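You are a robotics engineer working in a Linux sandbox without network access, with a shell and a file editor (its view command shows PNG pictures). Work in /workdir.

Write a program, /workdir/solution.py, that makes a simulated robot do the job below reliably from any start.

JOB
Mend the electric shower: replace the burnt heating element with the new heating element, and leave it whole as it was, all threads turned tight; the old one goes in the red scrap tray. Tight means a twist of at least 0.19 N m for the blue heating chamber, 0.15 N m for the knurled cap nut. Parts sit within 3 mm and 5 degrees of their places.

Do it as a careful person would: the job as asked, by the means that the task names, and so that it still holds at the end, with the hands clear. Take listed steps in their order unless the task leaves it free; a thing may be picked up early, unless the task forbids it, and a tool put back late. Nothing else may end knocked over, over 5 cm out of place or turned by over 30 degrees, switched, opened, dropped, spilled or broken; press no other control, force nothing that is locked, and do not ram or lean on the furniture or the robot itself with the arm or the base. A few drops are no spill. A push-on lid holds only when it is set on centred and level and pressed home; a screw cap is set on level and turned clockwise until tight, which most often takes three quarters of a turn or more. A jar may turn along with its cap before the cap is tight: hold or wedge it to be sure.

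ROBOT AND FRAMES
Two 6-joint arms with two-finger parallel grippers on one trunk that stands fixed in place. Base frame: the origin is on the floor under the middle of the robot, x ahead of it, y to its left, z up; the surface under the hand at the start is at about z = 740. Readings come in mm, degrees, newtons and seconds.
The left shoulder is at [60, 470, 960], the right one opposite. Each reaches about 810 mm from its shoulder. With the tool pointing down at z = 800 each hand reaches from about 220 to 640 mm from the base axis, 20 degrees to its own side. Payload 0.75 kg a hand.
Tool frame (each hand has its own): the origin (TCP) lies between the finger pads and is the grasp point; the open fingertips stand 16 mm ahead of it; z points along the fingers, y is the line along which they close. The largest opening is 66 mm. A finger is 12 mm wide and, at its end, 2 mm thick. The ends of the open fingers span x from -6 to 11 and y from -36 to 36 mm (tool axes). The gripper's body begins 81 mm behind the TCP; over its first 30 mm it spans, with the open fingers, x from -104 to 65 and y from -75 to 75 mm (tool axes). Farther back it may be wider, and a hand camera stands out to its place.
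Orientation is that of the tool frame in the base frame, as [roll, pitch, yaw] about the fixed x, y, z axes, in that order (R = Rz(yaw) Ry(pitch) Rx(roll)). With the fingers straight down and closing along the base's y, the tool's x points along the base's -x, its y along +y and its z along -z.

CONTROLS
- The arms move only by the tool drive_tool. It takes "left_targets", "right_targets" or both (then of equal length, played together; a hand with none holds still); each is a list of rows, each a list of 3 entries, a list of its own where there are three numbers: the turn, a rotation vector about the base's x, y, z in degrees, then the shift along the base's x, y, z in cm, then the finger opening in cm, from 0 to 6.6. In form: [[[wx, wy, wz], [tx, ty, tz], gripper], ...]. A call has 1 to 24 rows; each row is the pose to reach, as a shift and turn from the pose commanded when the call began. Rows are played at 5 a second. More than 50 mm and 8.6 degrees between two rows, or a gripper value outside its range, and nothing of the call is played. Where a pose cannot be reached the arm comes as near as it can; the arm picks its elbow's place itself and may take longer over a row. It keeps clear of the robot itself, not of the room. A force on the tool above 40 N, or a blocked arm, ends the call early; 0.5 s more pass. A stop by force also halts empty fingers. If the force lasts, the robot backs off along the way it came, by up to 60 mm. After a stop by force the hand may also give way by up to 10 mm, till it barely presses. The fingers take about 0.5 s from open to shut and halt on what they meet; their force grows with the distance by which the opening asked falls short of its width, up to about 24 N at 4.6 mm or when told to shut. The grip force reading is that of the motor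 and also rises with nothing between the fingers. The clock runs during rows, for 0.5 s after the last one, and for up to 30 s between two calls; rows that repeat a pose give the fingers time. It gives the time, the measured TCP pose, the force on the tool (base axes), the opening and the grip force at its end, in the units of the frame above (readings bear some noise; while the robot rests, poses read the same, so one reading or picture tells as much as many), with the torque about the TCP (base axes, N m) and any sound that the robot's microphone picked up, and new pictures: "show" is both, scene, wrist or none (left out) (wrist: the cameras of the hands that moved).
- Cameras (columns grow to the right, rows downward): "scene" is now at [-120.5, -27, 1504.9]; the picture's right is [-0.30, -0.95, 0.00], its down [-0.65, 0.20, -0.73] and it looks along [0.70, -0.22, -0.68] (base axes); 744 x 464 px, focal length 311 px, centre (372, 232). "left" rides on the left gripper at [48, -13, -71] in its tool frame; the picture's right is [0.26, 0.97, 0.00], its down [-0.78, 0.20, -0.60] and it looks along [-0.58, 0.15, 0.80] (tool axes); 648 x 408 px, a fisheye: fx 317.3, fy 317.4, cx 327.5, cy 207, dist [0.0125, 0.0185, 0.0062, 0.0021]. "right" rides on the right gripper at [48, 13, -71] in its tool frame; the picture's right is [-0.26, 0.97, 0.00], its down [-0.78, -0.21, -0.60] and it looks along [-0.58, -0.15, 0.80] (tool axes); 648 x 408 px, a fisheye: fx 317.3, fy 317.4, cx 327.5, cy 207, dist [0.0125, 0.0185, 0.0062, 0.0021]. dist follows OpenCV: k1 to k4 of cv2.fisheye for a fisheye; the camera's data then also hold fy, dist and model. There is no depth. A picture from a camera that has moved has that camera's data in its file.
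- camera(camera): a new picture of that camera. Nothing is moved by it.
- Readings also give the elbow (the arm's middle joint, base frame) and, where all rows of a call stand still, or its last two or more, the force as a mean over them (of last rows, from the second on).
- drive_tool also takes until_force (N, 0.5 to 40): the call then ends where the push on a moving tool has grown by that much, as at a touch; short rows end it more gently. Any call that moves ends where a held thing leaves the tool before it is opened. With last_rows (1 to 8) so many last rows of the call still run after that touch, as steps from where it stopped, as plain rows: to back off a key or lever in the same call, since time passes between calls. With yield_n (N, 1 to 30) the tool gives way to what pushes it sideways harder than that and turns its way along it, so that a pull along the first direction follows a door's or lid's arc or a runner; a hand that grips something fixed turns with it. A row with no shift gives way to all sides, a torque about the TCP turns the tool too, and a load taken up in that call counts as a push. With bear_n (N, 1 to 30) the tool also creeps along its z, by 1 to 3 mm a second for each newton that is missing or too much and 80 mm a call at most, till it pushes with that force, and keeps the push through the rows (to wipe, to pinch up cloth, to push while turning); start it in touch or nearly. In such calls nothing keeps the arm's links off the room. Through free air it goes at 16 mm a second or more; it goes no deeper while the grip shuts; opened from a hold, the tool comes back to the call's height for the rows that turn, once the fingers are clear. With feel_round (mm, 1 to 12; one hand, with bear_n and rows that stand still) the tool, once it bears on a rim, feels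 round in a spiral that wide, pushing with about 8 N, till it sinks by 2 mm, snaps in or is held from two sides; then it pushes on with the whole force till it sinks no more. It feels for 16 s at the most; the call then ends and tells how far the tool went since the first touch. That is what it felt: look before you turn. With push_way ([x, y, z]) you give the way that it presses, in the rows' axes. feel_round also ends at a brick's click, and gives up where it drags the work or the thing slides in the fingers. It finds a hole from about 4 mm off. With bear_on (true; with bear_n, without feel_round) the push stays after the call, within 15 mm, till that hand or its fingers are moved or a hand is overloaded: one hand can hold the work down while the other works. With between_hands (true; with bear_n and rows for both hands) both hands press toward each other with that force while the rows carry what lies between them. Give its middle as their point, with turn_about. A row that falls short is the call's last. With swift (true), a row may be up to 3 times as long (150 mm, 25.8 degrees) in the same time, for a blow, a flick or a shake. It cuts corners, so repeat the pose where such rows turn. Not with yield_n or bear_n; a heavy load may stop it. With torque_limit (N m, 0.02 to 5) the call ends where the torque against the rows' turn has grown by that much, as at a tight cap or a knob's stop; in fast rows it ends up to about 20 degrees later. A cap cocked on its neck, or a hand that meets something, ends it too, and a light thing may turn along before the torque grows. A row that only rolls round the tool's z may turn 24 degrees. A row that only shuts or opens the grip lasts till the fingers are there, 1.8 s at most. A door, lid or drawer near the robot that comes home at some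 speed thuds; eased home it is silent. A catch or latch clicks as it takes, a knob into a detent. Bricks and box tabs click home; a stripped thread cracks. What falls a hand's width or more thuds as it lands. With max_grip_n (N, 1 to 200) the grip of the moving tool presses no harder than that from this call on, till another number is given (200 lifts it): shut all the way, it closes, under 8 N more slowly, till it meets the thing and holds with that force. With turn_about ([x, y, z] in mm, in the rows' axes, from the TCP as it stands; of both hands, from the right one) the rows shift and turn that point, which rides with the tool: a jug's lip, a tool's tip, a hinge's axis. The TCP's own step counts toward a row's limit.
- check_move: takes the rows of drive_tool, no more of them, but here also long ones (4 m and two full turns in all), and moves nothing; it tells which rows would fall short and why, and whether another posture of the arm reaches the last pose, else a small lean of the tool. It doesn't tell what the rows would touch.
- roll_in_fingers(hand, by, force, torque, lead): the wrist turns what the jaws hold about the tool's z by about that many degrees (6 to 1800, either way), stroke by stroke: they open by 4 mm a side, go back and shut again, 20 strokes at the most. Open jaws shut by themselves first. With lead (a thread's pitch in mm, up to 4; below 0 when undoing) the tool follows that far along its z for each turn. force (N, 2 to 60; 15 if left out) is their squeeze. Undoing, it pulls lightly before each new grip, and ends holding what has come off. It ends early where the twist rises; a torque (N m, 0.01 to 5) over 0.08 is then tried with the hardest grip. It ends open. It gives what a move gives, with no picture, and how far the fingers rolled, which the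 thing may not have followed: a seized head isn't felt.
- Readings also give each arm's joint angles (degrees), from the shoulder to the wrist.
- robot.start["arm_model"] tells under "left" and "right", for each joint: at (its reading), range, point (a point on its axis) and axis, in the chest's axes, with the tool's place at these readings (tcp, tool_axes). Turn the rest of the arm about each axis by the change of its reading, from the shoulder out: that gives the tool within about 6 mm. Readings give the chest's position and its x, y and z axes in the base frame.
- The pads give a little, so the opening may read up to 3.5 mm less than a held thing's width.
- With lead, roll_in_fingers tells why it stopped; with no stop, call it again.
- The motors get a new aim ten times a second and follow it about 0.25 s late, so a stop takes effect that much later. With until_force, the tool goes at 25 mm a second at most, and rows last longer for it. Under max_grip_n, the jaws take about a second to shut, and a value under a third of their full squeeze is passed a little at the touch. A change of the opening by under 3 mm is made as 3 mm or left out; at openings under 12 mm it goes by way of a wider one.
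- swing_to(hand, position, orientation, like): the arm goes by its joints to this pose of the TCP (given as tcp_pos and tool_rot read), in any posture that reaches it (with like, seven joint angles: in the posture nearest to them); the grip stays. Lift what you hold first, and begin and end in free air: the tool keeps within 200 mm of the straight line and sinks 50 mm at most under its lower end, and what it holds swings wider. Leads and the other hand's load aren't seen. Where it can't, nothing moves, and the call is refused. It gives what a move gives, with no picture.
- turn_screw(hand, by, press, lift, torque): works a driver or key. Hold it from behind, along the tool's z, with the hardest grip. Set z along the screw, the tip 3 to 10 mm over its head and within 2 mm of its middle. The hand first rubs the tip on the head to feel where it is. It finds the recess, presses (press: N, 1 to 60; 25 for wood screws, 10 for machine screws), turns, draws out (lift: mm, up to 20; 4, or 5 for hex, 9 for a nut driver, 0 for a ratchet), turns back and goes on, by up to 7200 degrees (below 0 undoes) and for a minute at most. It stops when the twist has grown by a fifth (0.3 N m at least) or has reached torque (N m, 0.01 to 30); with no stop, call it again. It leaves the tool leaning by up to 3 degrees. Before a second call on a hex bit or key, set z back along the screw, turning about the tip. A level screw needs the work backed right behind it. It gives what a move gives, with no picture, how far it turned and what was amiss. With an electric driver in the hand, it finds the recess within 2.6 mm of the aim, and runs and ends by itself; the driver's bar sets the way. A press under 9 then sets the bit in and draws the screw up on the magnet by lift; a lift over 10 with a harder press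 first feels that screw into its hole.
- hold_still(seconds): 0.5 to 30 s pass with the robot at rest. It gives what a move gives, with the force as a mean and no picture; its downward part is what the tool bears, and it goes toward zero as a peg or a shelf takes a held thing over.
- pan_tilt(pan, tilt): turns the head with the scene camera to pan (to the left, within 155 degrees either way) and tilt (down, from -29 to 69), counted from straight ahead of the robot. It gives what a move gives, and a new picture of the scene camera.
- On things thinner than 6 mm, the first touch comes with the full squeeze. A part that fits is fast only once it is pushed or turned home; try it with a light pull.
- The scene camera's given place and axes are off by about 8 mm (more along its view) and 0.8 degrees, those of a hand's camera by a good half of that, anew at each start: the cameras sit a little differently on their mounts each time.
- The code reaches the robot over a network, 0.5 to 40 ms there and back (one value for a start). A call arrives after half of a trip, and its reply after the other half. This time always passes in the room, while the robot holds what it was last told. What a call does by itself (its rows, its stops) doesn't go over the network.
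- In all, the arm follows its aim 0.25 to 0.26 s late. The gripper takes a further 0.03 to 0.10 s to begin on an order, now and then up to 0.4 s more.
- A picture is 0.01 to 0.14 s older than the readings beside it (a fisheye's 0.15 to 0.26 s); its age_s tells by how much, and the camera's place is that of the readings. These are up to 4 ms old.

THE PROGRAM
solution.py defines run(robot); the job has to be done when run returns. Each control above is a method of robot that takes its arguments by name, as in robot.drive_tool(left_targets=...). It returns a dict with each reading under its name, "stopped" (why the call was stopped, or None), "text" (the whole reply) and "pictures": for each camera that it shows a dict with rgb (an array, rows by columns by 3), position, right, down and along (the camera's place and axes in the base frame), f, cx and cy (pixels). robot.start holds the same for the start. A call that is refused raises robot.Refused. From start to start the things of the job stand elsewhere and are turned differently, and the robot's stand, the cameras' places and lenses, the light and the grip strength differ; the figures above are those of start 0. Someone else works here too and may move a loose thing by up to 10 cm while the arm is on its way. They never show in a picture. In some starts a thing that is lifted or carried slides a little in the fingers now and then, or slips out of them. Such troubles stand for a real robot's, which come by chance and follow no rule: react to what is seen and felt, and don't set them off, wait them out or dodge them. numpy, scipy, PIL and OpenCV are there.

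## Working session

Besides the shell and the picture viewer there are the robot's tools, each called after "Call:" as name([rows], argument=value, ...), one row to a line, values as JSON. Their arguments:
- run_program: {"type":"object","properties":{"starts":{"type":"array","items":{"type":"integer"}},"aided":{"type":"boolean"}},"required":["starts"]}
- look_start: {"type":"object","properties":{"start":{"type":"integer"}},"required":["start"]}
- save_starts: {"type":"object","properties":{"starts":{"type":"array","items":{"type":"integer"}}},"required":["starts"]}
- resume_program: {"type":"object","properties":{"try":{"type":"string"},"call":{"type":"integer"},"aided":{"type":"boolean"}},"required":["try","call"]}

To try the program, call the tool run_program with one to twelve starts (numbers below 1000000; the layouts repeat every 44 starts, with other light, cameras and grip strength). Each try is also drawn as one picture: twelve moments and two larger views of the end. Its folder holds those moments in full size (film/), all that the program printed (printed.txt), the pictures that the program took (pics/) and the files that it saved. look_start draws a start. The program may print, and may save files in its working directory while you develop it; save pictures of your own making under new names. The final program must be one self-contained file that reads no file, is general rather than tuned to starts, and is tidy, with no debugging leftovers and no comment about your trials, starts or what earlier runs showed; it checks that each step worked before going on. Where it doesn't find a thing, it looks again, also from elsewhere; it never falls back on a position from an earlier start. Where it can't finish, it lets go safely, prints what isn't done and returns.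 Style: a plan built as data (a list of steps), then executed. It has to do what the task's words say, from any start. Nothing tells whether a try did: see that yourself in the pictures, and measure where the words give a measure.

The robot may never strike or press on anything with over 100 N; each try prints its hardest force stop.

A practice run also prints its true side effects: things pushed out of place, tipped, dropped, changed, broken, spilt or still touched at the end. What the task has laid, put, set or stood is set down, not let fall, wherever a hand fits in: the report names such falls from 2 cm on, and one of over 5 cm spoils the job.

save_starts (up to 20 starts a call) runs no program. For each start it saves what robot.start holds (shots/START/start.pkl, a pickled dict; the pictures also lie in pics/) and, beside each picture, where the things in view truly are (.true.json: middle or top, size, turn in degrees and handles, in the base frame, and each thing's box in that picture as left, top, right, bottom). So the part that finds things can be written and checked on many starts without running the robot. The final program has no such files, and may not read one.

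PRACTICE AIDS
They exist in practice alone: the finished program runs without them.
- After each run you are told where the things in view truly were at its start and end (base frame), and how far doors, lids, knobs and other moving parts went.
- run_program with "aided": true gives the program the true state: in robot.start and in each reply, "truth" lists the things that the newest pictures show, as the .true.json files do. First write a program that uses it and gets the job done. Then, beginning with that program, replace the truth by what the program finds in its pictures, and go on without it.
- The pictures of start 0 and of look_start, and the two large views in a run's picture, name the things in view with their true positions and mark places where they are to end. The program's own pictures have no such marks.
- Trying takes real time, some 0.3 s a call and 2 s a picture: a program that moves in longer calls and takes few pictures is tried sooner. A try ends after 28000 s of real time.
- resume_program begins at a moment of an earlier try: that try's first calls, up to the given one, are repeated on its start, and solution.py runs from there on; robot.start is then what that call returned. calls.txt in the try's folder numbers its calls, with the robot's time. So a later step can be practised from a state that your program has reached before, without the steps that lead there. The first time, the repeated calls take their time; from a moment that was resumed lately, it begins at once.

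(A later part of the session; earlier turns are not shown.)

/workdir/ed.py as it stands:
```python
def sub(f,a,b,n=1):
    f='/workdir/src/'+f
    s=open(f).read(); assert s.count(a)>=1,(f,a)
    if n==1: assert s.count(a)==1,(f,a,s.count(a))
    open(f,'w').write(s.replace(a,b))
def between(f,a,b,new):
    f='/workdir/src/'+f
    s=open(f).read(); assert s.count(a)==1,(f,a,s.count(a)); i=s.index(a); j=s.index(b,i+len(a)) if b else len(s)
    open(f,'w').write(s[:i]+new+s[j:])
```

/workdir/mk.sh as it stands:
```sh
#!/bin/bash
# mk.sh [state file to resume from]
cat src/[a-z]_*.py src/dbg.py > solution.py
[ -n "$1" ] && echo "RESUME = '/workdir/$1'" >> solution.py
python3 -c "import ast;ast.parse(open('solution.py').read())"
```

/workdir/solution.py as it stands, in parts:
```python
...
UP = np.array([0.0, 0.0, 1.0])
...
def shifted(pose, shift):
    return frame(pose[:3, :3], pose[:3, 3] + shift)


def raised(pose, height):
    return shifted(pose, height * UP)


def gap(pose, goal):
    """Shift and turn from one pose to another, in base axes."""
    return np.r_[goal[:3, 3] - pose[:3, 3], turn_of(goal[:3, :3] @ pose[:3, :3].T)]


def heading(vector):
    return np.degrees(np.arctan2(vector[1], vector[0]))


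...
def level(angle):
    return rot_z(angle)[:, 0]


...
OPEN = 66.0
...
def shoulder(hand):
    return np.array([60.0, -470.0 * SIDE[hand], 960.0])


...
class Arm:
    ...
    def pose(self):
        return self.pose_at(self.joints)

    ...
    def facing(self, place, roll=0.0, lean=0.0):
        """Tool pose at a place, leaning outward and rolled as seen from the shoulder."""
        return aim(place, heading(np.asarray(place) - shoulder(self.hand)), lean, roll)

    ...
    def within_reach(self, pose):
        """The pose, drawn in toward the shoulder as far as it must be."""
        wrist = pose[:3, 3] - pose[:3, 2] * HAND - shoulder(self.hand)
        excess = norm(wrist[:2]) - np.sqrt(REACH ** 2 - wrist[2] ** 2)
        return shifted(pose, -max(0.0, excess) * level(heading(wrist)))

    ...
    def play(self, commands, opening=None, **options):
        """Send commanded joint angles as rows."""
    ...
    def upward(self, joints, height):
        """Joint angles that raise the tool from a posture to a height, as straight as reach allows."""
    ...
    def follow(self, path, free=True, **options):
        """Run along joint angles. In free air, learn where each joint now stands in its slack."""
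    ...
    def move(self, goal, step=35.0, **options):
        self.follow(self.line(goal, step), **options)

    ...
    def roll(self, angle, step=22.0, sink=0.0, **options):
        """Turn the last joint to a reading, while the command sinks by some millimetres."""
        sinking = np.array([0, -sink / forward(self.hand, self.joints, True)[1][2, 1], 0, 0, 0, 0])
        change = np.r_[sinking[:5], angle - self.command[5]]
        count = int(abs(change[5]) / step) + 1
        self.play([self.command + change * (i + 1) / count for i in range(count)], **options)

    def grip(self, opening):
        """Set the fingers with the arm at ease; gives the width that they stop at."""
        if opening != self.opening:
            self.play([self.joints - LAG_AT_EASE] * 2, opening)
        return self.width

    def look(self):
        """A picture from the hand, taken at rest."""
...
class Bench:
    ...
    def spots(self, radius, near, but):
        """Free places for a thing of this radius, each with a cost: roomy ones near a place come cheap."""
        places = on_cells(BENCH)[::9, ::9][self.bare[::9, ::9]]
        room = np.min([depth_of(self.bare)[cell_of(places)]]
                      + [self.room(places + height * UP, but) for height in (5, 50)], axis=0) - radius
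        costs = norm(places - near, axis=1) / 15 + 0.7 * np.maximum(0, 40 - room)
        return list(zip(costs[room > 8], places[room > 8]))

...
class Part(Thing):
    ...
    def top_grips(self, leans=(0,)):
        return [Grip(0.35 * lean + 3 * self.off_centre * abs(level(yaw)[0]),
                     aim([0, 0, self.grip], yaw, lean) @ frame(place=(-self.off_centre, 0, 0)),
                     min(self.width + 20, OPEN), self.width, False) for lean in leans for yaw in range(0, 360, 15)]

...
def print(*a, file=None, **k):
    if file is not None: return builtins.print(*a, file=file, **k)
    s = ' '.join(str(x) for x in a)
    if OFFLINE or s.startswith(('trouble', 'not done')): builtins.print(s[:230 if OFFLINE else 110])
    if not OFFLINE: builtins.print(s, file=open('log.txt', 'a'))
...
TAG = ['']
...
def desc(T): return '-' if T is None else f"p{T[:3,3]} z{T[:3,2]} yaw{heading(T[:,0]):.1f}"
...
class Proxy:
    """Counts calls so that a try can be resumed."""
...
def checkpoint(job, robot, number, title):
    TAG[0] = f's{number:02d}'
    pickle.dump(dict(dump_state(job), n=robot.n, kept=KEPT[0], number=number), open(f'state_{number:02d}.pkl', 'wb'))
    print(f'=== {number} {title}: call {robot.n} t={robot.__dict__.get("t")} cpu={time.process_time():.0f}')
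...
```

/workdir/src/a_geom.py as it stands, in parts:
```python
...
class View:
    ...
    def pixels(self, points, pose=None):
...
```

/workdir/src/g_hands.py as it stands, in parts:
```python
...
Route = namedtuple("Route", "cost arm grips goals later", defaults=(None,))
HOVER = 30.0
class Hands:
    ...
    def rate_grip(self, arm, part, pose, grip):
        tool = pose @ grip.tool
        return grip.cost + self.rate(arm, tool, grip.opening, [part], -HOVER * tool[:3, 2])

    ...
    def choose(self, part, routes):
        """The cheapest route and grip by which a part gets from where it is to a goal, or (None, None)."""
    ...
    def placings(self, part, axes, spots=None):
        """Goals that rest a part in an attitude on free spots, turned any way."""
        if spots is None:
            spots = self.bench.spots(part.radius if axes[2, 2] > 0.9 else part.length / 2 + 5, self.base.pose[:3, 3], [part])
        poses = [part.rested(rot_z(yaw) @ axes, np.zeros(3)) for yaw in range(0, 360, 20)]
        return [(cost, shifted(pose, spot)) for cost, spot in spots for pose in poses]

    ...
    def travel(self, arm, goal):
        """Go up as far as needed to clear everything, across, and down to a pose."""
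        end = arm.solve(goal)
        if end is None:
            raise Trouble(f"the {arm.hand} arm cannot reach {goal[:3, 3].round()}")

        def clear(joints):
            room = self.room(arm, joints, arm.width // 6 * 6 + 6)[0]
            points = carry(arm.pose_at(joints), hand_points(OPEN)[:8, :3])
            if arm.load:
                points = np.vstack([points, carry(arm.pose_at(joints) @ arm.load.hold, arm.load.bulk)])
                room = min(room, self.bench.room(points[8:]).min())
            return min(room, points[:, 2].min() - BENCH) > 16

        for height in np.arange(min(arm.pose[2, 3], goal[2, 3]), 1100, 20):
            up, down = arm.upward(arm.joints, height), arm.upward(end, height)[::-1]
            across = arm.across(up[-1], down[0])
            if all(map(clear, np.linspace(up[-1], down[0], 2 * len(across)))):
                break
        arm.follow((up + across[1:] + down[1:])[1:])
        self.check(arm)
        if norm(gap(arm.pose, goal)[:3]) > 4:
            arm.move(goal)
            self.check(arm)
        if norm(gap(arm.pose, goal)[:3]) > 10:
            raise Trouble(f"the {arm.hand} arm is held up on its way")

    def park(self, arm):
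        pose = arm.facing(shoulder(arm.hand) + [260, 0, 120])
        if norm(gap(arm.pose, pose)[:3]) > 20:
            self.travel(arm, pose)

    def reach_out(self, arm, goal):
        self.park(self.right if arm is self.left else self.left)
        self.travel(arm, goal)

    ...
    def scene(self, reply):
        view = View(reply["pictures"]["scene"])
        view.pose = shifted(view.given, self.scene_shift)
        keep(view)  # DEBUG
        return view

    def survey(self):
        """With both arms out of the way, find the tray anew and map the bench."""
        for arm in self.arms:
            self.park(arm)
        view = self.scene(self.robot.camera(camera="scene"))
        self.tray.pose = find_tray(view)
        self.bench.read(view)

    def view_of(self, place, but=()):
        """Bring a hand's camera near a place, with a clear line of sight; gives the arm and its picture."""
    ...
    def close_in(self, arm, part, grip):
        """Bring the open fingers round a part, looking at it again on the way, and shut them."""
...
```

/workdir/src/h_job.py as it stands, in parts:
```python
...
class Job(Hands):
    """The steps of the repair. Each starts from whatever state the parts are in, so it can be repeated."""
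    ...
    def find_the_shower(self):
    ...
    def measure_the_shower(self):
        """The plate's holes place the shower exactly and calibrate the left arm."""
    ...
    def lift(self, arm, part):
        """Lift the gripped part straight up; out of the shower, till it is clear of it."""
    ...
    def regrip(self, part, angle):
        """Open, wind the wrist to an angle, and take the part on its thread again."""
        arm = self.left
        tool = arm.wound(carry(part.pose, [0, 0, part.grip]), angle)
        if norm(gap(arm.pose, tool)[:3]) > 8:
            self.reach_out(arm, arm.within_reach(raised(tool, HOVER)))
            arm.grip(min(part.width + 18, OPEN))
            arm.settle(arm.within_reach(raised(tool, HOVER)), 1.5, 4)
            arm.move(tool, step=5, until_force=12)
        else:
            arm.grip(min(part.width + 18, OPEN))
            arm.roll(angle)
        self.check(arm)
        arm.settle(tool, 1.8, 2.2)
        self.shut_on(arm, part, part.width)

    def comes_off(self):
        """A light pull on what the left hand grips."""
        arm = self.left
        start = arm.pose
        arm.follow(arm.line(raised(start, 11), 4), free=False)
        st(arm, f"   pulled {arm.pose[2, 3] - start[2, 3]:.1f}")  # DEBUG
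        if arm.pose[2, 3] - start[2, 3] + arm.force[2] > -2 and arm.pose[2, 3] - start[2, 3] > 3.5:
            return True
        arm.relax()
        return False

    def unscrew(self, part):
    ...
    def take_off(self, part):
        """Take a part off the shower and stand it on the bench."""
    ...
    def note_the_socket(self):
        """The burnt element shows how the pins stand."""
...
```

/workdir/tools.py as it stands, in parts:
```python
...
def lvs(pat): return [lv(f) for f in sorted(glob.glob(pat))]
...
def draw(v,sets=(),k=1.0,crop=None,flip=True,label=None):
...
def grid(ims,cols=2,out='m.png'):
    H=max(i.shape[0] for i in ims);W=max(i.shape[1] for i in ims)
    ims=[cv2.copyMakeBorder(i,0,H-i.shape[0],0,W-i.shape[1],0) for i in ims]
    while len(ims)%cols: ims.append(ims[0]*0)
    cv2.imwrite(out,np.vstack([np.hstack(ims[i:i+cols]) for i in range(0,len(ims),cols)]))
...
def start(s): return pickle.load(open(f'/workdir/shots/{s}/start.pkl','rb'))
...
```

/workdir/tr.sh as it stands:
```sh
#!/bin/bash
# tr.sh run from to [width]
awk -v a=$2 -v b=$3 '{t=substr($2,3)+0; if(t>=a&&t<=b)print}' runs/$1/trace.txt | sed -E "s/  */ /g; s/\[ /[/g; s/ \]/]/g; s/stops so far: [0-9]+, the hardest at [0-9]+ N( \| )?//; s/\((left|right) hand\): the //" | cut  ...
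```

```bash
cd /workdir && cp -r src old/src_019 && cat > ex3.py <<'E'

def run(robot):
    robot = Proxy(robot)
    job = Job(robot); arm = job.left
    rng = np.random.default_rng(int(abs(sum(robot.start['left_tcp_pos']))*10))
    job.find_the_shower(); job.measure_the_shower()
    checkpoint(job, robot, 2, 'x')
    axis = job.base.pose[:3, 3]
    mode = rng.choice(3, p=[0.25, 0.4, 0.35])
    print('trouble mode', mode)
    def true(part, r):
        for t in r.get('truth') or []:
            if part.name.split()[0] in t['name'] and part.name.split()[-1] in t['name']: return t
    def drop(part):
        TAG[0] = part.name.split()[-1]
        print('drop', part.name, desc(arm.pose @ part.hold), 'axis', axis)
        arm.load = None
        arm.play([arm.command] * 8, min(arm.width + 8, OPEN))
        arm.grip(OPEN)
        arm.look()
        arm.follow(arm.upward(arm.joints, arm.pose[2, 3] + 40))
        job.park(arm)
        r = robot.camera(camera='scene'); job.scene(r)
        t = true(part, r); print('trouble fell', part.name, t and (np.array(t['centre']) - axis).round(), t and t.get('tilt'))
        print(t)
        if t and t['centre'][2] > 700:
            for k in range(2):
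                try:
                    a, v = job.view_of(np.array(t['centre'], float) + [0, 0, 10 + 25 * k])
                    if a is None: break
                    a.roll(a.joints[5] - 100 * np.sign(a.joints[5])) if k else None
                    if k: a.look()
                except Trouble as e: print(e)
            return np.array(t['centre'])
    def aside(d):
        h = heading(shoulder('left') - axis) + rng.uniform(-70, 70)
        arm.move(shifted(arm.pose, d * level(h)), step=10)
    job.unscrew(job.nut); job.lift(arm, job.nut)
    spot = min(job.bench.spots(60, axis, [job.nut]), key=lambda s: s[0])[1]
    job.travel(arm, arm.facing(spot + rng.uniform(90, 150) * UP, rng.uniform(-60, 60), rng.uniform(0, 55)))
    drop(job.nut)
    if mode == 0:
        job.close_in(arm, job.plate, job.choose(job.plate, [Route(0, arm, job.plate.top_grips(), job.placings(job.plate, np.eye(3)))])[1])
        job.lift(arm, job.plate); aside(rng.uniform(10, 110)); drop(job.plate); return
    job.survey(); job.take_off(job.plate)
    if mode == 1:
        job.unscrew(job.chamber); job.lift(arm, job.chamber); aside(rng.uniform(8, 85)); drop(job.chamber); return
    job.take_off(job.chamber); job.note_the_socket()
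    job.close_in(arm, job.burnt, min(job.burnt.top_grips(), key=lambda g: job.rate_grip(arm, job.burnt, job.burnt.pose, g)))
    job.lift(arm, job.burnt); aside(rng.uniform(0, 45)); drop(job.burnt)
E
python3 - <<'E'
from ed import *
sub('g_hands.py','''        if norm(gap(arm.pose, goal)[:3]) > 10:
            raise''','''        if norm(gap(arm.pose, goal)[:3]) > 25:
            raise''')
sub('h_job.py','''        if norm(gap(arm.pose, tool)[:3]) > 8:
            self.reach_out(arm, arm.within_reach(raised(tool, HOVER)))
            arm.grip(min(part.width + 18, OPEN))
''','''        arm.grip(min(part.width + 18, OPEN))
        if norm(gap(arm.pose, tool)[:3]) > 12:
            self.reach_out(arm, arm.within_reach(raised(tool, HOVER)))
''')
sub('h_job.py','''        else:
            arm.grip(min(part.width + 18, OPEN))
            arm.roll(angle)''','''        else:
            arm.roll(angle)''')
sub('h_job.py','''        if arm.pose[2, 3] - start[2, 3] + arm.force[2] > -2 and arm.pose[2, 3] - start[2, 3] > 3.5:''','''        if arm.width > 6 and arm.pose[2, 3] - start[2, 3] + arm.force[2] > -2 and arm.pose[2, 3] - start[2, 3] > 3.5:''')
E
./mk.sh && cat ex3.py >> solution.py
```

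```text
(no output)
```

Call:
run_program(starts=[2,3,4,7,8,11,15,16,24,25,26,27], aided=true)

```text
start 2: the program ran to its end; ended at 254 s after 159 calls; force stops 0; side effects: none; picture: runs/020_start2/film.png
truly, at the start (base frame, mm): grey spray plate middle [475.0, 195.0, 840.0], turned -90.0 degrees; new heating element middle [409.0, 80.0, 749.0], turned -47.0 degrees; knurled cap nut middle [475.0, 195.0, 868.0], turned -90.0 degrees; scrap top [391.0, -78.0, 744.0], turned -67.0 degrees; red scrap tray middle [391.0, -78.0, 752.0], turned -67.0 degrees; notched timber block middle [360.0, -250.0, 765.0], turned -86.0 degrees; red grommet middle [530.0, -210.0, 749.0], turned -90.0 degrees
truly, at the end (base frame, mm): grey spray plate middle [627.0, 398.0, 758.0], turned -91.0 degrees; new heating element middle [409.0, 80.0, 749.0], turned -47.0 degrees; blue heating chamber middle [314.0, 441.0, 768.0], turned -150.0 degrees; knurled cap nut middle [479.0, 384.0, 750.0], turned 178.0 degrees; burnt heating element middle [475.0, 195.0, 811.0], turned -90.0 degrees; scrap top [391.0, -78.0, 744.0], turned -67.0 degrees; head track middle [360.0, -510.0, 755.0], turned -92.0 degrees; yellow conduit middle [444.0, -485.0, 762.0], turned -90.0 degrees; notched timber block middle [360.0, -250.0, 765.0], turned -86.0 degrees; punched steel stud middle [515.0, -290.0, 757.0], turned -3.0 degrees
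trouble mode 1
trouble fell cap nut [  1. 181.  10.] 0
trouble fell heating chamber [-164.  238.   28.] 90

start 3: the program ran to its end; ended at 317 s after 196 calls; force stops 0; side effects: none; picture: runs/020_start3/film.png
truly, at the start (base frame, mm): grey spray plate middle [475.0, 95.0, 840.0], turned -90.0 degrees; new heating element middle [379.0, -27.0, 749.0], turned -177.0 degrees; knurled cap nut middle [475.0, 95.0, 868.0], turned -90.0 degrees; scrap top [482.0, -68.0, 744.0], turned -105.0 degrees; red scrap tray middle [482.0, -68.0, 752.0], turned -105.0 degrees; notched timber block middle [360.0, -350.0, 765.0], turned -86.0 degrees
truly, at the end (base frame, mm): grey spray plate middle [381.0, 299.0, 758.0], turned -88.0 degrees; new heating element middle [379.0, -27.0, 749.0], turned -177.0 degrees; blue heating chamber middle [508.0, 316.0, 780.0], turned -145.0 degrees; knurled cap nut middle [476.0, 222.0, 750.0], turned 171.0 degrees; burnt heating element middle [469.0, 91.0, 820.0], turned -90.0 degrees; scrap top [482.0, -68.0, 744.0], turned -105.0 degrees; leaflet middle [713.0, 194.0, 873.0], turned -84.0 degrees; red scrap tray middle [482.0, -68.0, 752.0], turned -105.0 degrees; notched timber block middle [360.0, -350.0, 765.0], turned -86.0 degrees; head track middle [360.0, -610.0, 755.0], turned -92.0 degrees; yellow conduit middle [444.0, -585.0, 762.0], turned -90.0 degrees; punched steel stud middle [515.0, -390.0, 757.0], turned -3.0 degrees; red grommet middle [530.0, -310.0, 749.0], turned -90.0 degrees
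trouble mode 2
trouble fell cap nut [ 18. 148.  10.] 0
trouble fell burnt element [11. 17. 80.] 0

start 4: the program ran to its end; ended at 260 s after 164 calls; force stops 0; side effects: none; picture: runs/020_start4/film.png
truly, at the start (base frame, mm): grey spray plate middle [425.0, 145.0, 840.0], turned -90.0 degrees; new heating element middle [314.0, 136.0, 749.0], turned 166.0 degrees; knurled cap nut middle [425.0, 145.0, 868.0], turned -90.0 degrees; scrap top [356.0, -16.0, 744.0], turned 148.0 degrees; red scrap tray middle [356.0, -16.0, 752.0], turned 148.0 degrees; notched timber block middle [310.0, -300.0, 765.0], turned -86.0 degrees; red grommet middle [480.0, -260.0, 749.0], turned -90.0 degrees
truly, at the end (base frame, mm): grey spray plate middle [341.0, 388.0, 758.0], turned -171.0 degrees; new heating element middle [314.0, 136.0, 749.0], turned 166.0 degrees; blue heating chamber middle [396.0, 145.0, 836.0], turned 134.0 degrees; knurled cap nut middle [435.0, 334.0, 750.0], turned 166.0 degrees; scrap top [356.0, -16.0, 744.0], turned 148.0 degrees; red scrap tray middle [356.0, -16.0, 752.0], turned 148.0 degrees; head track middle [310.0, -560.0, 755.0], turned -92.0 degrees; yellow conduit middle [394.0, -535.0, 762.0], turned -90.0 degrees; leaflet middle [713.0, 194.0, 873.0], turned -96.0 degrees; notched timber block middle [310.0, -300.0, 765.0], turned -86.0 degrees; punched steel stud middle [465.0, -340.0, 757.0], turned -3.0 degrees; red grommet middle [480.0, -260.0, 749.0], turned -90.0 degrees
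trouble mode 1
trouble fell cap nut [ 13. 187.  10.] 0
trouble fell heating chamber [-26.  -2.  96.] 56

start 7: the program ran to its end; ended at 271 s after 165 calls; force stops 0; side effects: none; picture: runs/020_start7/film.png
truly, at the start (base frame, mm): grey spray plate middle [425.0, 95.0, 840.0], turned -90.0 degrees; new heating element middle [399.0, -5.0, 749.0], turned -67.0 degrees; knurled cap nut middle [425.0, 95.0, 868.0], turned -90.0 degrees; scrap top [318.0, -164.0, 744.0], turned -75.0 degrees; red scrap tray middle [318.0, -164.0, 752.0], turned -75.0 degrees; notched timber block middle [310.0, -350.0, 765.0], turned -86.0 degrees
truly, at the end (base frame, mm): grey spray plate middle [334.0, 266.0, 758.0], turned -90.0 degrees; new heating element middle [399.0, -5.0, 749.0], turned -67.0 degrees; blue heating chamber middle [408.0, 126.0, 840.0], turned 161.0 degrees; knurled cap nut middle [450.0, 272.0, 750.0], turned 141.0 degrees; burnt heating element middle [425.0, 95.0, 811.0], turned -90.0 degrees; scrap top [318.0, -164.0, 744.0], turned -75.0 degrees; leaflet middle [678.0, 151.0, 873.0], turned -94.0 degrees; notched timber block middle [310.0, -350.0, 765.0], turned -86.0 degrees; yellow conduit middle [394.0, -585.0, 762.0], turned -90.0 degrees; head track middle [310.0, -610.0, 755.0], turned -92.0 degrees; punched steel stud middle [465.0, -390.0, 757.0], turned -3.0 degrees; red scrap tray middle [318.0, -164.0, 752.0], turned -75.0 degrees; red grommet middle [480.0, -310.0, 749.0], turned -90.0 degrees
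trouble mode 1
trouble fell cap nut [ 23. 180.  10.] 0
trouble fell heating chamber [-19.  34. 100.] 57

start 8: the program ran to its end; ended at 196 s after 123 calls; force stops 0; side effects: sh plate on the floor; picture: runs/020_start8/film.png
truly, at the start (base frame, mm): grey spray plate middle [475.0, 95.0, 840.0], turned -90.0 degrees; new heating element middle [391.0, -10.0, 749.0], turned -145.0 degrees; knurled cap nut middle [475.0, 95.0, 868.0], turned -90.0 degrees; scrap top [471.0, -122.0, 744.0], turned 164.0 degrees; red scrap tray middle [471.0, -122.0, 752.0], turned 164.0 degrees; notched timber block middle [360.0, -350.0, 765.0], turned -86.0 degrees; red grommet middle [530.0, -310.0, 749.0], turned -90.0 degrees; punched steel stud middle [515.0, -390.0, 757.0], turned -3.0 degrees
truly, at the end (base frame, mm): grey spray plate middle [48.0, -271.0, 30.0], turned -33.0 degrees; new heating element middle [391.0, -10.0, 749.0], turned -145.0 degrees; blue heating chamber middle [475.0, 95.0, 828.0], turned -90.0 degrees; knurled cap nut middle [466.0, 291.0, 750.0], turned -125.0 degrees; scrap top [471.0, -122.0, 744.0], turned 164.0 degrees; notched timber block middle [360.0, -350.0, 765.0], turned -86.0 degrees; head track middle [360.0, -610.0, 755.0], turned -92.0 degrees; yellow conduit middle [444.0, -585.0, 762.0], turned -90.0 degrees; punched steel stud middle [515.0, -390.0, 757.0], turned -3.0 degrees; red grommet middle [530.0, -310.0, 749.0], turned -90.0 degrees
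trouble mode 0
trouble fell cap nut [ -4. 203.  10.] 0
trouble fell spray plate [-422. -359. -710.] 148

start 11: the program ran to its end; ended at 314 s after 204 calls; force stops 0; side effects: none; picture: runs/020_start11/film.png
truly, at the start (base frame, mm): grey spray plate middle [425.0, 45.0, 840.0], turned -90.0 degrees; new heating element middle [278.0, -11.0, 749.0], turned 101.0 degrees; knurled cap nut middle [425.0, 45.0, 868.0], turned -90.0 degrees; scrap top [362.0, -141.0, 744.0], turned -18.0 degrees; red scrap tray middle [362.0, -141.0, 752.0], turned -18.0 degrees; notched timber block middle [310.0, -400.0, 765.0], turned -86.0 degrees; red grommet middle [480.0, -360.0, 749.0], turned -90.0 degrees; punched steel stud middle [465.0, -440.0, 757.0], turned -3.0 degrees; leaflet middle [667.0, 67.0, 873.0], turned -75.0 degrees
truly, at the end (base frame, mm): grey spray plate middle [321.0, 195.0, 758.0], turned -91.0 degrees; new heating element middle [278.0, -11.0, 749.0], turned 101.0 degrees; blue heating chamber middle [305.0, 67.0, 780.0], turned -111.0 degrees; knurled cap nut middle [416.0, 231.0, 750.0], turned -144.0 degrees; burnt heating element middle [389.0, 40.0, 811.0], turned -74.0 degrees; scrap top [362.0, -141.0, 744.0], turned -18.0 degrees; red scrap tray middle [362.0, -141.0, 752.0], turned -18.0 degrees; leaflet middle [667.0, 67.0, 873.0], turned -75.0 degrees; notched timber block middle [310.0, -400.0, 765.0], turned -86.0 degrees; punched steel stud middle [465.0, -440.0, 757.0], turned -3.0 degrees; yellow conduit middle [394.0, -635.0, 762.0], turned -90.0 degrees; head track middle [310.0, -660.0, 755.0], turned -92.0 degrees; red grommet middle [480.0, -360.0, 749.0], turned -90.0 degrees
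trouble mode 2
trouble fell cap nut [ -3. 190.  10.] 0
trouble fell burnt element [-30.  -1.  71.] 0

start 15: the program ran to its end; ended at 243 s after 153 calls; force stops 0; side effects: none; picture: runs/020_start15/film.png
truly, at the start (base frame, mm): grey spray plate middle [425.0, 145.0, 840.0], turned -90.0 degrees; new heating element middle [336.0, 0.0, 749.0], turned -16.0 degrees; knurled cap nut middle [425.0, 145.0, 868.0], turned -90.0 degrees; scrap top [445.0, -148.0, 744.0], turned -91.0 degrees; red scrap tray middle [445.0, -148.0, 752.0], turned -91.0 degrees; notched timber block middle [310.0, -300.0, 765.0], turned -86.0 degrees; red grommet middle [480.0, -260.0, 749.0], turned -90.0 degrees; leaflet middle [660.0, 193.0, 873.0], turned -108.0 degrees; punched steel stud middle [465.0, -340.0, 757.0], turned -3.0 degrees
truly, at the end (base frame, mm): grey spray plate middle [409.0, 330.0, 758.0], turned -89.0 degrees; new heating element middle [336.0, 0.0, 749.0], turned -16.0 degrees; blue heating chamber middle [425.0, 145.0, 834.0], turned 147.0 degrees; knurled cap nut middle [527.0, 385.0, 750.0], turned -142.0 degrees; scrap top [445.0, -148.0, 744.0], turned -91.0 degrees; leaflet middle [660.0, 193.0, 873.0], turned -108.0 degrees; head track middle [310.0, -560.0, 755.0], turned -92.0 degrees; yellow conduit middle [394.0, -535.0, 762.0], turned -90.0 degrees; notched timber block middle [310.0, -300.0, 765.0], turned -86.0 degrees; punched steel stud middle [465.0, -340.0, 757.0], turned -3.0 degrees; red scrap tray middle [445.0, -148.0, 752.0], turned -91.0 degrees; red grommet middle [480.0, -260.0, 749.0], turned -90.0 degrees
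trouble mode 1
trouble fell cap nut [109. 252.  10.] 0
trouble fell heating chamber [ 7. 12. 94.] 0

start 16: the program crashed; ended at 195 s after 119 calls; force stops 0; side effects: sh plate is still touched; picture: runs/020_start16/film.png
truly, at the start (base frame, mm): grey spray plate middle [425.0, 45.0, 840.0], turned -90.0 degrees; new heating element middle [317.0, 1.0, 749.0], turned -168.0 degrees; knurled cap nut middle [425.0, 45.0, 868.0], turned -90.0 degrees; scrap top [386.0, -120.0, 744.0], turned 93.0 degrees; red scrap tray middle [386.0, -120.0, 752.0], turned 93.0 degrees; leaflet middle [613.0, 116.0, 873.0], turned -93.0 degrees; notched timber block middle [310.0, -400.0, 765.0], turned -86.0 degrees; red grommet middle [480.0, -360.0, 749.0], turned -90.0 degrees; punched steel stud middle [465.0, -440.0, 757.0], turned -3.0 degrees
truly, at the end (base frame, mm): grey spray plate middle [426.0, 44.0, 840.0], turned -90.0 degrees; new heating element middle [317.0, 1.0, 749.0], turned -168.0 degrees; blue heating chamber middle [425.0, 45.0, 828.0], turned -90.0 degrees; knurled cap nut middle [427.0, 234.0, 750.0], turned 58.0 degrees; scrap top [386.0, -120.0, 744.0], turned 93.0 degrees; leaflet middle [613.0, 116.0, 873.0], turned -93.0 degrees; red scrap tray middle [386.0, -120.0, 752.0], turned 93.0 degrees; notched timber block middle [310.0, -400.0, 765.0], turned -86.0 degrees; punched steel stud middle [465.0, -440.0, 757.0], turned -3.0 degrees; yellow conduit middle [394.0, -635.0, 762.0], turned -90.0 degrees; head track middle [310.0, -660.0, 755.0], turned -92.0 degrees; red grommet middle [480.0, -360.0, 749.0], turned -90.0 degrees
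trouble mode 0
trouble fell cap nut [  2. 194.  10.] 180
Traceback (most recent call last):
  File "solution.py", line 1774, in run
    job.close_in(arm, job.plate, job.choose(job.plate, [Route(0, arm, job.plate.top_grips(), job.placings(job.plate, np.eye(3)))])[1])
    ~~~~~~~~~~~~^^^^^^^^^^^^^^^^^^^^^^^^^^^^^^^^^^^^^^^^^^^^^^^^^^^^^^^^^^^^^^^^^^^^^^^^^^^^^^^^^^^^^^^^^^^^^^^^^^^^^^^^^^^^^^^^^^^^^^
  File "solution.py", line 1223, in close_in
    self.check(arm)
    ~~~~~~~~~~^^^^^
  File "solution.py", line 1059, in check
    raise Trouble(f"the {arm.hand} arm was {stopped}")
<run_path>.Trouble: the left arm was stopped in row 5 (left hand): the force on the tool changed by as much as was asked; the commanded pose now lies on the row's line, as far along as the tool got

start 24: the program ran to its end; ended at 298 s after 191 calls; force stops 0; side effects: none; picture: runs/020_start24/film.png
truly, at the start (base frame, mm): grey spray plate middle [475.0, 95.0, 840.0], turned -90.0 degrees; new heating element middle [370.0, -4.0, 749.0], turned 95.0 degrees; knurled cap nut middle [475.0, 95.0, 868.0], turned -90.0 degrees; scrap top [479.0, -101.0, 744.0], turned 117.0 degrees; red scrap tray middle [479.0, -101.0, 752.0], turned 117.0 degrees; notched timber block middle [360.0, -350.0, 765.0], turned -86.0 degrees; leaflet middle [725.0, 64.0, 873.0], turned -102.0 degrees
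truly, at the end (base frame, mm): grey spray plate middle [388.0, 321.0, 758.0], turned -150.0 degrees; new heating element middle [370.0, -4.0, 749.0], turned 95.0 degrees; blue heating chamber middle [603.0, 286.0, 780.0], turned 47.0 degrees; knurled cap nut middle [492.0, 277.0, 750.0], turned -150.0 degrees; burnt heating element middle [432.0, 95.0, 814.0], turned -55.0 degrees; scrap top [479.0, -101.0, 744.0], turned 117.0 degrees; red scrap tray middle [479.0, -101.0, 752.0], turned 117.0 degrees; leaflet middle [725.0, 64.0, 873.0], turned -102.0 degrees; notched timber block middle [360.0, -350.0, 765.0], turned -86.0 degrees; head track middle [360.0, -610.0, 755.0], turned -92.0 degrees; yellow conduit middle [444.0, -585.0, 762.0], turned -90.0 degrees; punched steel stud middle [515.0, -390.0, 757.0], turned -3.0 degrees; red grommet middle [530.0, -310.0, 749.0], turned -90.0 degrees
trouble mode 2
trouble fell cap nut [ 16. 185.  10.] 0
trouble fell burnt element [-44.   3.  74.] 28

start 25: the program ran to its end; ended at 302 s after 189 calls; force stops 0; side effects: none; picture: runs/020_start25/film.png
truly, at the start (base frame, mm): grey spray plate middle [425.0, 145.0, 840.0], turned -90.0 degrees; new heating element middle [436.0, 13.0, 749.0], turned 174.0 degrees; knurled cap nut middle [425.0, 145.0, 868.0], turned -90.0 degrees; scrap top [369.0, -136.0, 744.0], turned -61.0 degrees; red scrap tray middle [369.0, -136.0, 752.0], turned -61.0 degrees; notched timber block middle [310.0, -300.0, 765.0], turned -86.0 degrees; red grommet middle [480.0, -260.0, 749.0], turned -90.0 degrees; leaflet middle [617.0, 165.0, 873.0], turned -95.0 degrees; punched steel stud middle [465.0, -340.0, 757.0], turned -3.0 degrees
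truly, at the end (base frame, mm): grey spray plate middle [325.0, 320.0, 758.0], turned -90.0 degrees; new heating element middle [436.0, 13.0, 749.0], turned 174.0 degrees; blue heating chamber middle [345.0, -4.0, 780.0], turned -170.0 degrees; knurled cap nut middle [438.0, 331.0, 750.0], turned -171.0 degrees; burnt heating element middle [392.0, 140.0, 799.0], turned -177.0 degrees; scrap top [369.0, -136.0, 744.0], turned -61.0 degrees; leaflet middle [617.0, 165.0, 873.0], turned -95.0 degrees; head track middle [310.0, -560.0, 755.0], turned -92.0 degrees; red scrap tray middle [369.0, -136.0, 752.0], turned -61.0 degrees; yellow conduit middle [394.0, -535.0, 762.0], turned -90.0 degrees; notched timber block middle [310.0, -300.0, 765.0], turned -86.0 degrees; punched steel stud middle [465.0, -340.0, 757.0], turned -3.0 degrees; red grommet middle [480.0, -260.0, 749.0], turned -90.0 degrees
trouble mode 2
trouble fell cap nut [  4. 189.  10.] 0
trouble fell burnt element [-42.  -2.  59.] 96

start 26: the program ran to its end; ended at 215 s after 132 calls; force stops 0; side effects: none; picture: runs/020_start26/film.png
truly, at the start (base frame, mm): grey spray plate middle [425.0, 45.0, 840.0], turned -90.0 degrees; new heating element middle [291.0, -74.0, 749.0], turned -52.0 degrees; knurled cap nut middle [425.0, 45.0, 868.0], turned -90.0 degrees; scrap top [433.0, -125.0, 744.0], turned 5.0 degrees; red scrap tray middle [433.0, -125.0, 752.0], turned 5.0 degrees; notched timber block middle [310.0, -400.0, 765.0], turned -86.0 degrees; red grommet middle [480.0, -360.0, 749.0], turned -90.0 degrees; punched steel stud middle [465.0, -440.0, 757.0], turned -3.0 degrees; leaflet middle [644.0, 131.0, 873.0], turned -103.0 degrees
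truly, at the end (base frame, mm): grey spray plate middle [385.0, 31.0, 835.0], turned -81.0 degrees; new heating element middle [291.0, -74.0, 749.0], turned -52.0 degrees; blue heating chamber middle [425.0, 45.0, 828.0], turned -90.0 degrees; knurled cap nut middle [423.0, 241.0, 750.0], turned 158.0 degrees; scrap top [433.0, -125.0, 744.0], turned 5.0 degrees; red scrap tray middle [433.0, -125.0, 752.0], turned 5.0 degrees; notched timber block middle [310.0, -400.0, 765.0], turned -86.0 degrees; leaflet middle [644.0, 131.0, 873.0], turned -103.0 degrees; punched steel stud middle [465.0, -440.0, 757.0], turned -3.0 degrees; yellow conduit middle [394.0, -635.0, 762.0], turned -90.0 degrees; head track middle [310.0, -660.0, 755.0], turned -92.0 degrees; red grommet middle [480.0, -360.0, 749.0], turned -90.0 degrees
trouble mode 0
trouble fell cap nut [-15. 191.  10.] 0
trouble fell spray plate [-53. -19.  95.] 47

start 27: the program ran to its end; ended at 316 s after 195 calls; force stops 0; side effects: none; picture: runs/020_start27/film.png
truly, at the start (base frame, mm): grey spray plate middle [425.0, 45.0, 840.0], turned -90.0 degrees; new heating element middle [300.0, 85.0, 749.0], turned -164.0 degrees; knurled cap nut middle [425.0, 45.0, 868.0], turned -90.0 degrees; scrap top [365.0, -137.0, 744.0], turned -148.0 degrees; red scrap tray middle [365.0, -137.0, 752.0], turned -148.0 degrees; notched timber block middle [310.0, -400.0, 765.0], turned -86.0 degrees
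truly, at the end (base frame, mm): grey spray plate middle [553.0, 281.0, 758.0], turned -90.0 degrees; new heating element middle [300.0, 85.0, 749.0], turned -164.0 degrees; blue heating chamber middle [335.0, 191.0, 780.0], turned -151.0 degrees; knurled cap nut middle [421.0, 204.0, 758.0], turned 175.0 degrees; burnt heating element middle [430.0, 58.0, 820.0], turned -90.0 degrees; scrap top [365.0, -137.0, 744.0], turned -148.0 degrees; leaflet middle [649.0, -34.0, 873.0], turned -90.0 degrees; red scrap tray middle [365.0, -137.0, 752.0], turned -148.0 degrees; notched timber block middle [310.0, -400.0, 765.0], turned -86.0 degrees; punched steel stud middle [465.0, -440.0, 757.0], turned -3.0 degrees; yellow conduit middle [394.0, -635.0, 762.0], turned -90.0 degrees; head track middle [310.0, -660.0, 755.0], turned -92.0 degrees; red grommet middle [480.0, -360.0, 749.0], turned -90.0 degrees
trouble mode 2
trouble fell cap nut [ -4. 159.  18.] 90
trouble fell burnt element [ 5. 13. 80.] 0
```

```bash
cd /workdir && python3 - <<'E'
from tools import *
ims=[]
def tv(v,key):
    for t in v.truth or []:
        if key in t['name']: return np.array(t['centre'],float)
for s,tag,key in ((16,'nut','nut'),(27,'nut','nut'),(2,'nut','nut'),(7,'nut','nut')):
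    vs=[v for v in lvs(f'runs/020_start{s}/v*_{tag}.pkl') if v.dist is not None][:4]
    for v in vs:
        c=tv(v,key)
        if c is not None: ims.append(draw(v,k=2.2,crop=(v.pixels(c),70),label=f'{s} '+v.file[-12:-4]))
grid(ims,4)
E
./tr.sh 020_start16 186 196 200
```

```text
#112 t=188.4 l n24 p[424.72 37.38 888.01] z[-0. -0. -1.] j[49.8 49.7 44.3 -1.3 87.3 -12.1] lag[0. 1.35 -1.26 0.05 0.59 -0.05] F[0.7 -0.9 1.9] T[0.03 0.06 0.05] w65.6 
#113 t=189.2 l n1 p[424.88 37.34 887.42] z[-0. 0. -1.] j[49.8 49.7 44.4 -1.4 87.2 -12.1] lag[0.02 1.36 -1.18 -0.04 0.46 -0.04] F[1.4 -0.7 2.5] T[0.04 0.08 0.02] w65.6 
#114 t=190.1 l n2 p[425.35 43.53 880.2] z[-0.01 0.02 -1.] j[49.4 49.6 45.9 -1.6 86.8 -11.9] lag[-0.07 3.01 0.3 0.16 0.07 -0.23] F[3.1 -2.9 0.2] T[0.01 0.05 0.] w65.6 
#115 t=190.8 l n1 p[425.37 43.52 880.16] z[-0.01 0.02 -1.] j[49.4 49.6 45.9 -1.6 86.8 -11.9] lag[0.18 1.99 -0.02 0.18 0.26 -0.22] F[2.3 -3.5 0.8] T[0. 0.03 0.] w65.6 
#117 t=191.8 l n2 p[425.05 43.93 878.69] z[-0.01 0.02 -1.] j[49.4 49.6 46.2 -1.6 86.6 -11.9] lag[0.01 1.16 0.59 0.06 -0.09 -0.02] F[0.3 -0.6 0.5] T[0.05 -0.02 -0.03] w61.5 
#118 t=194.0 l n5 {'until_force': 12} p[422.99 39.61 861.] z[-0.01 0.01 -1.] j[49.8 50.5 47.9 -1.4 83.6 -11.7] lag[0.02 1.15 0.33 0.03 0.08 -0.02] F[-1.7 3. -0.4] T[-0.06 -0.08 0.04] w61.5 stopped in 
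#119 t=194.8 l n1 p[424.11 38.48 861.19] z[-0.01 0. -1.] j[49.8 50.5 47.9 -1.4 83.1 -11.7] lag[0.01 1.12 0.34 0.03 -0.38 -0.02] F[2.5 -1.4 0.6] T[0.03 0.03 0.03] w61.5 
```

View /workdir/m.png

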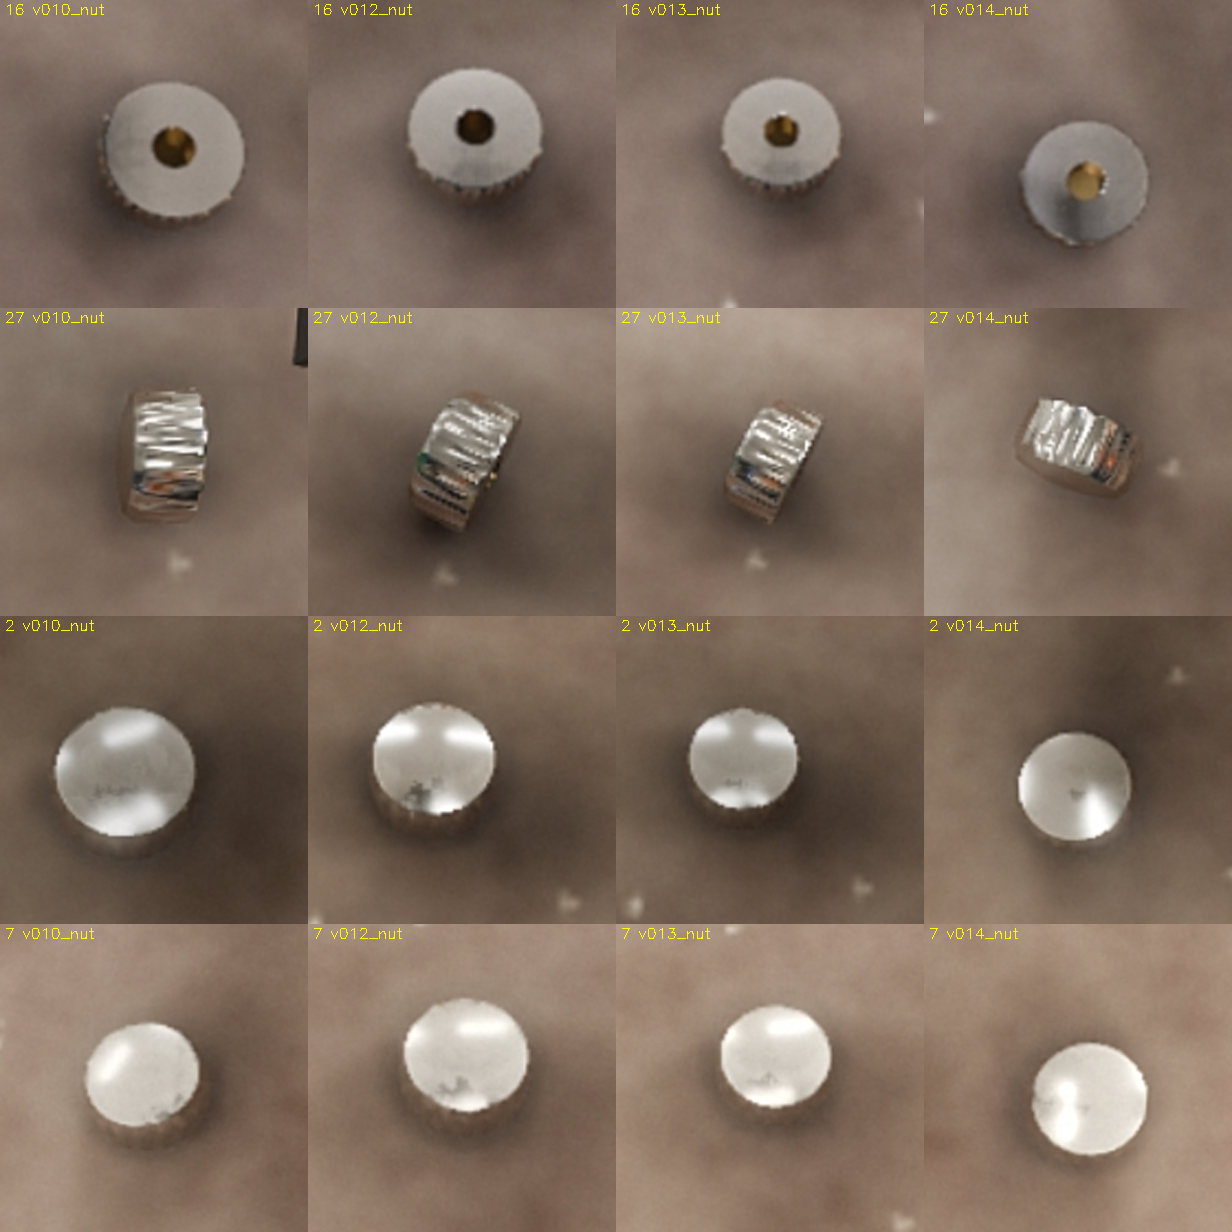

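```bash
cd /workdir && python3 - <<'E'
from tools import *
ims=[]
def tv(v,key):
    for t in v.truth or []:
        if key in t['name']: return np.array(t['centre'],float)
for s,tag,key,h in ((2,'chamber','chamber',150),(4,'chamber','chamber',150),(7,'chamber','chamber',150),(26,'plate','plate',150),(3,'element','burnt',150),(11,'element','burnt',150),(24,'element','burnt',150),(25,'element','burnt',150)):
    vs=[v for v in lvs(f'runs/020_start{s}/v*_{tag}.pkl') if v.dist is not None][:3]
    for v in vs[:2] if s!=2 else vs[1:3]:
        c=tv(v,key)
        if c is not None: ims.append(draw(v,k=1.2,crop=(v.pixels(c),h),label=f'{s} '+v.file.split('/')[-1][:-4]))
grid(ims,4)
E
```

```text
(no output)
```

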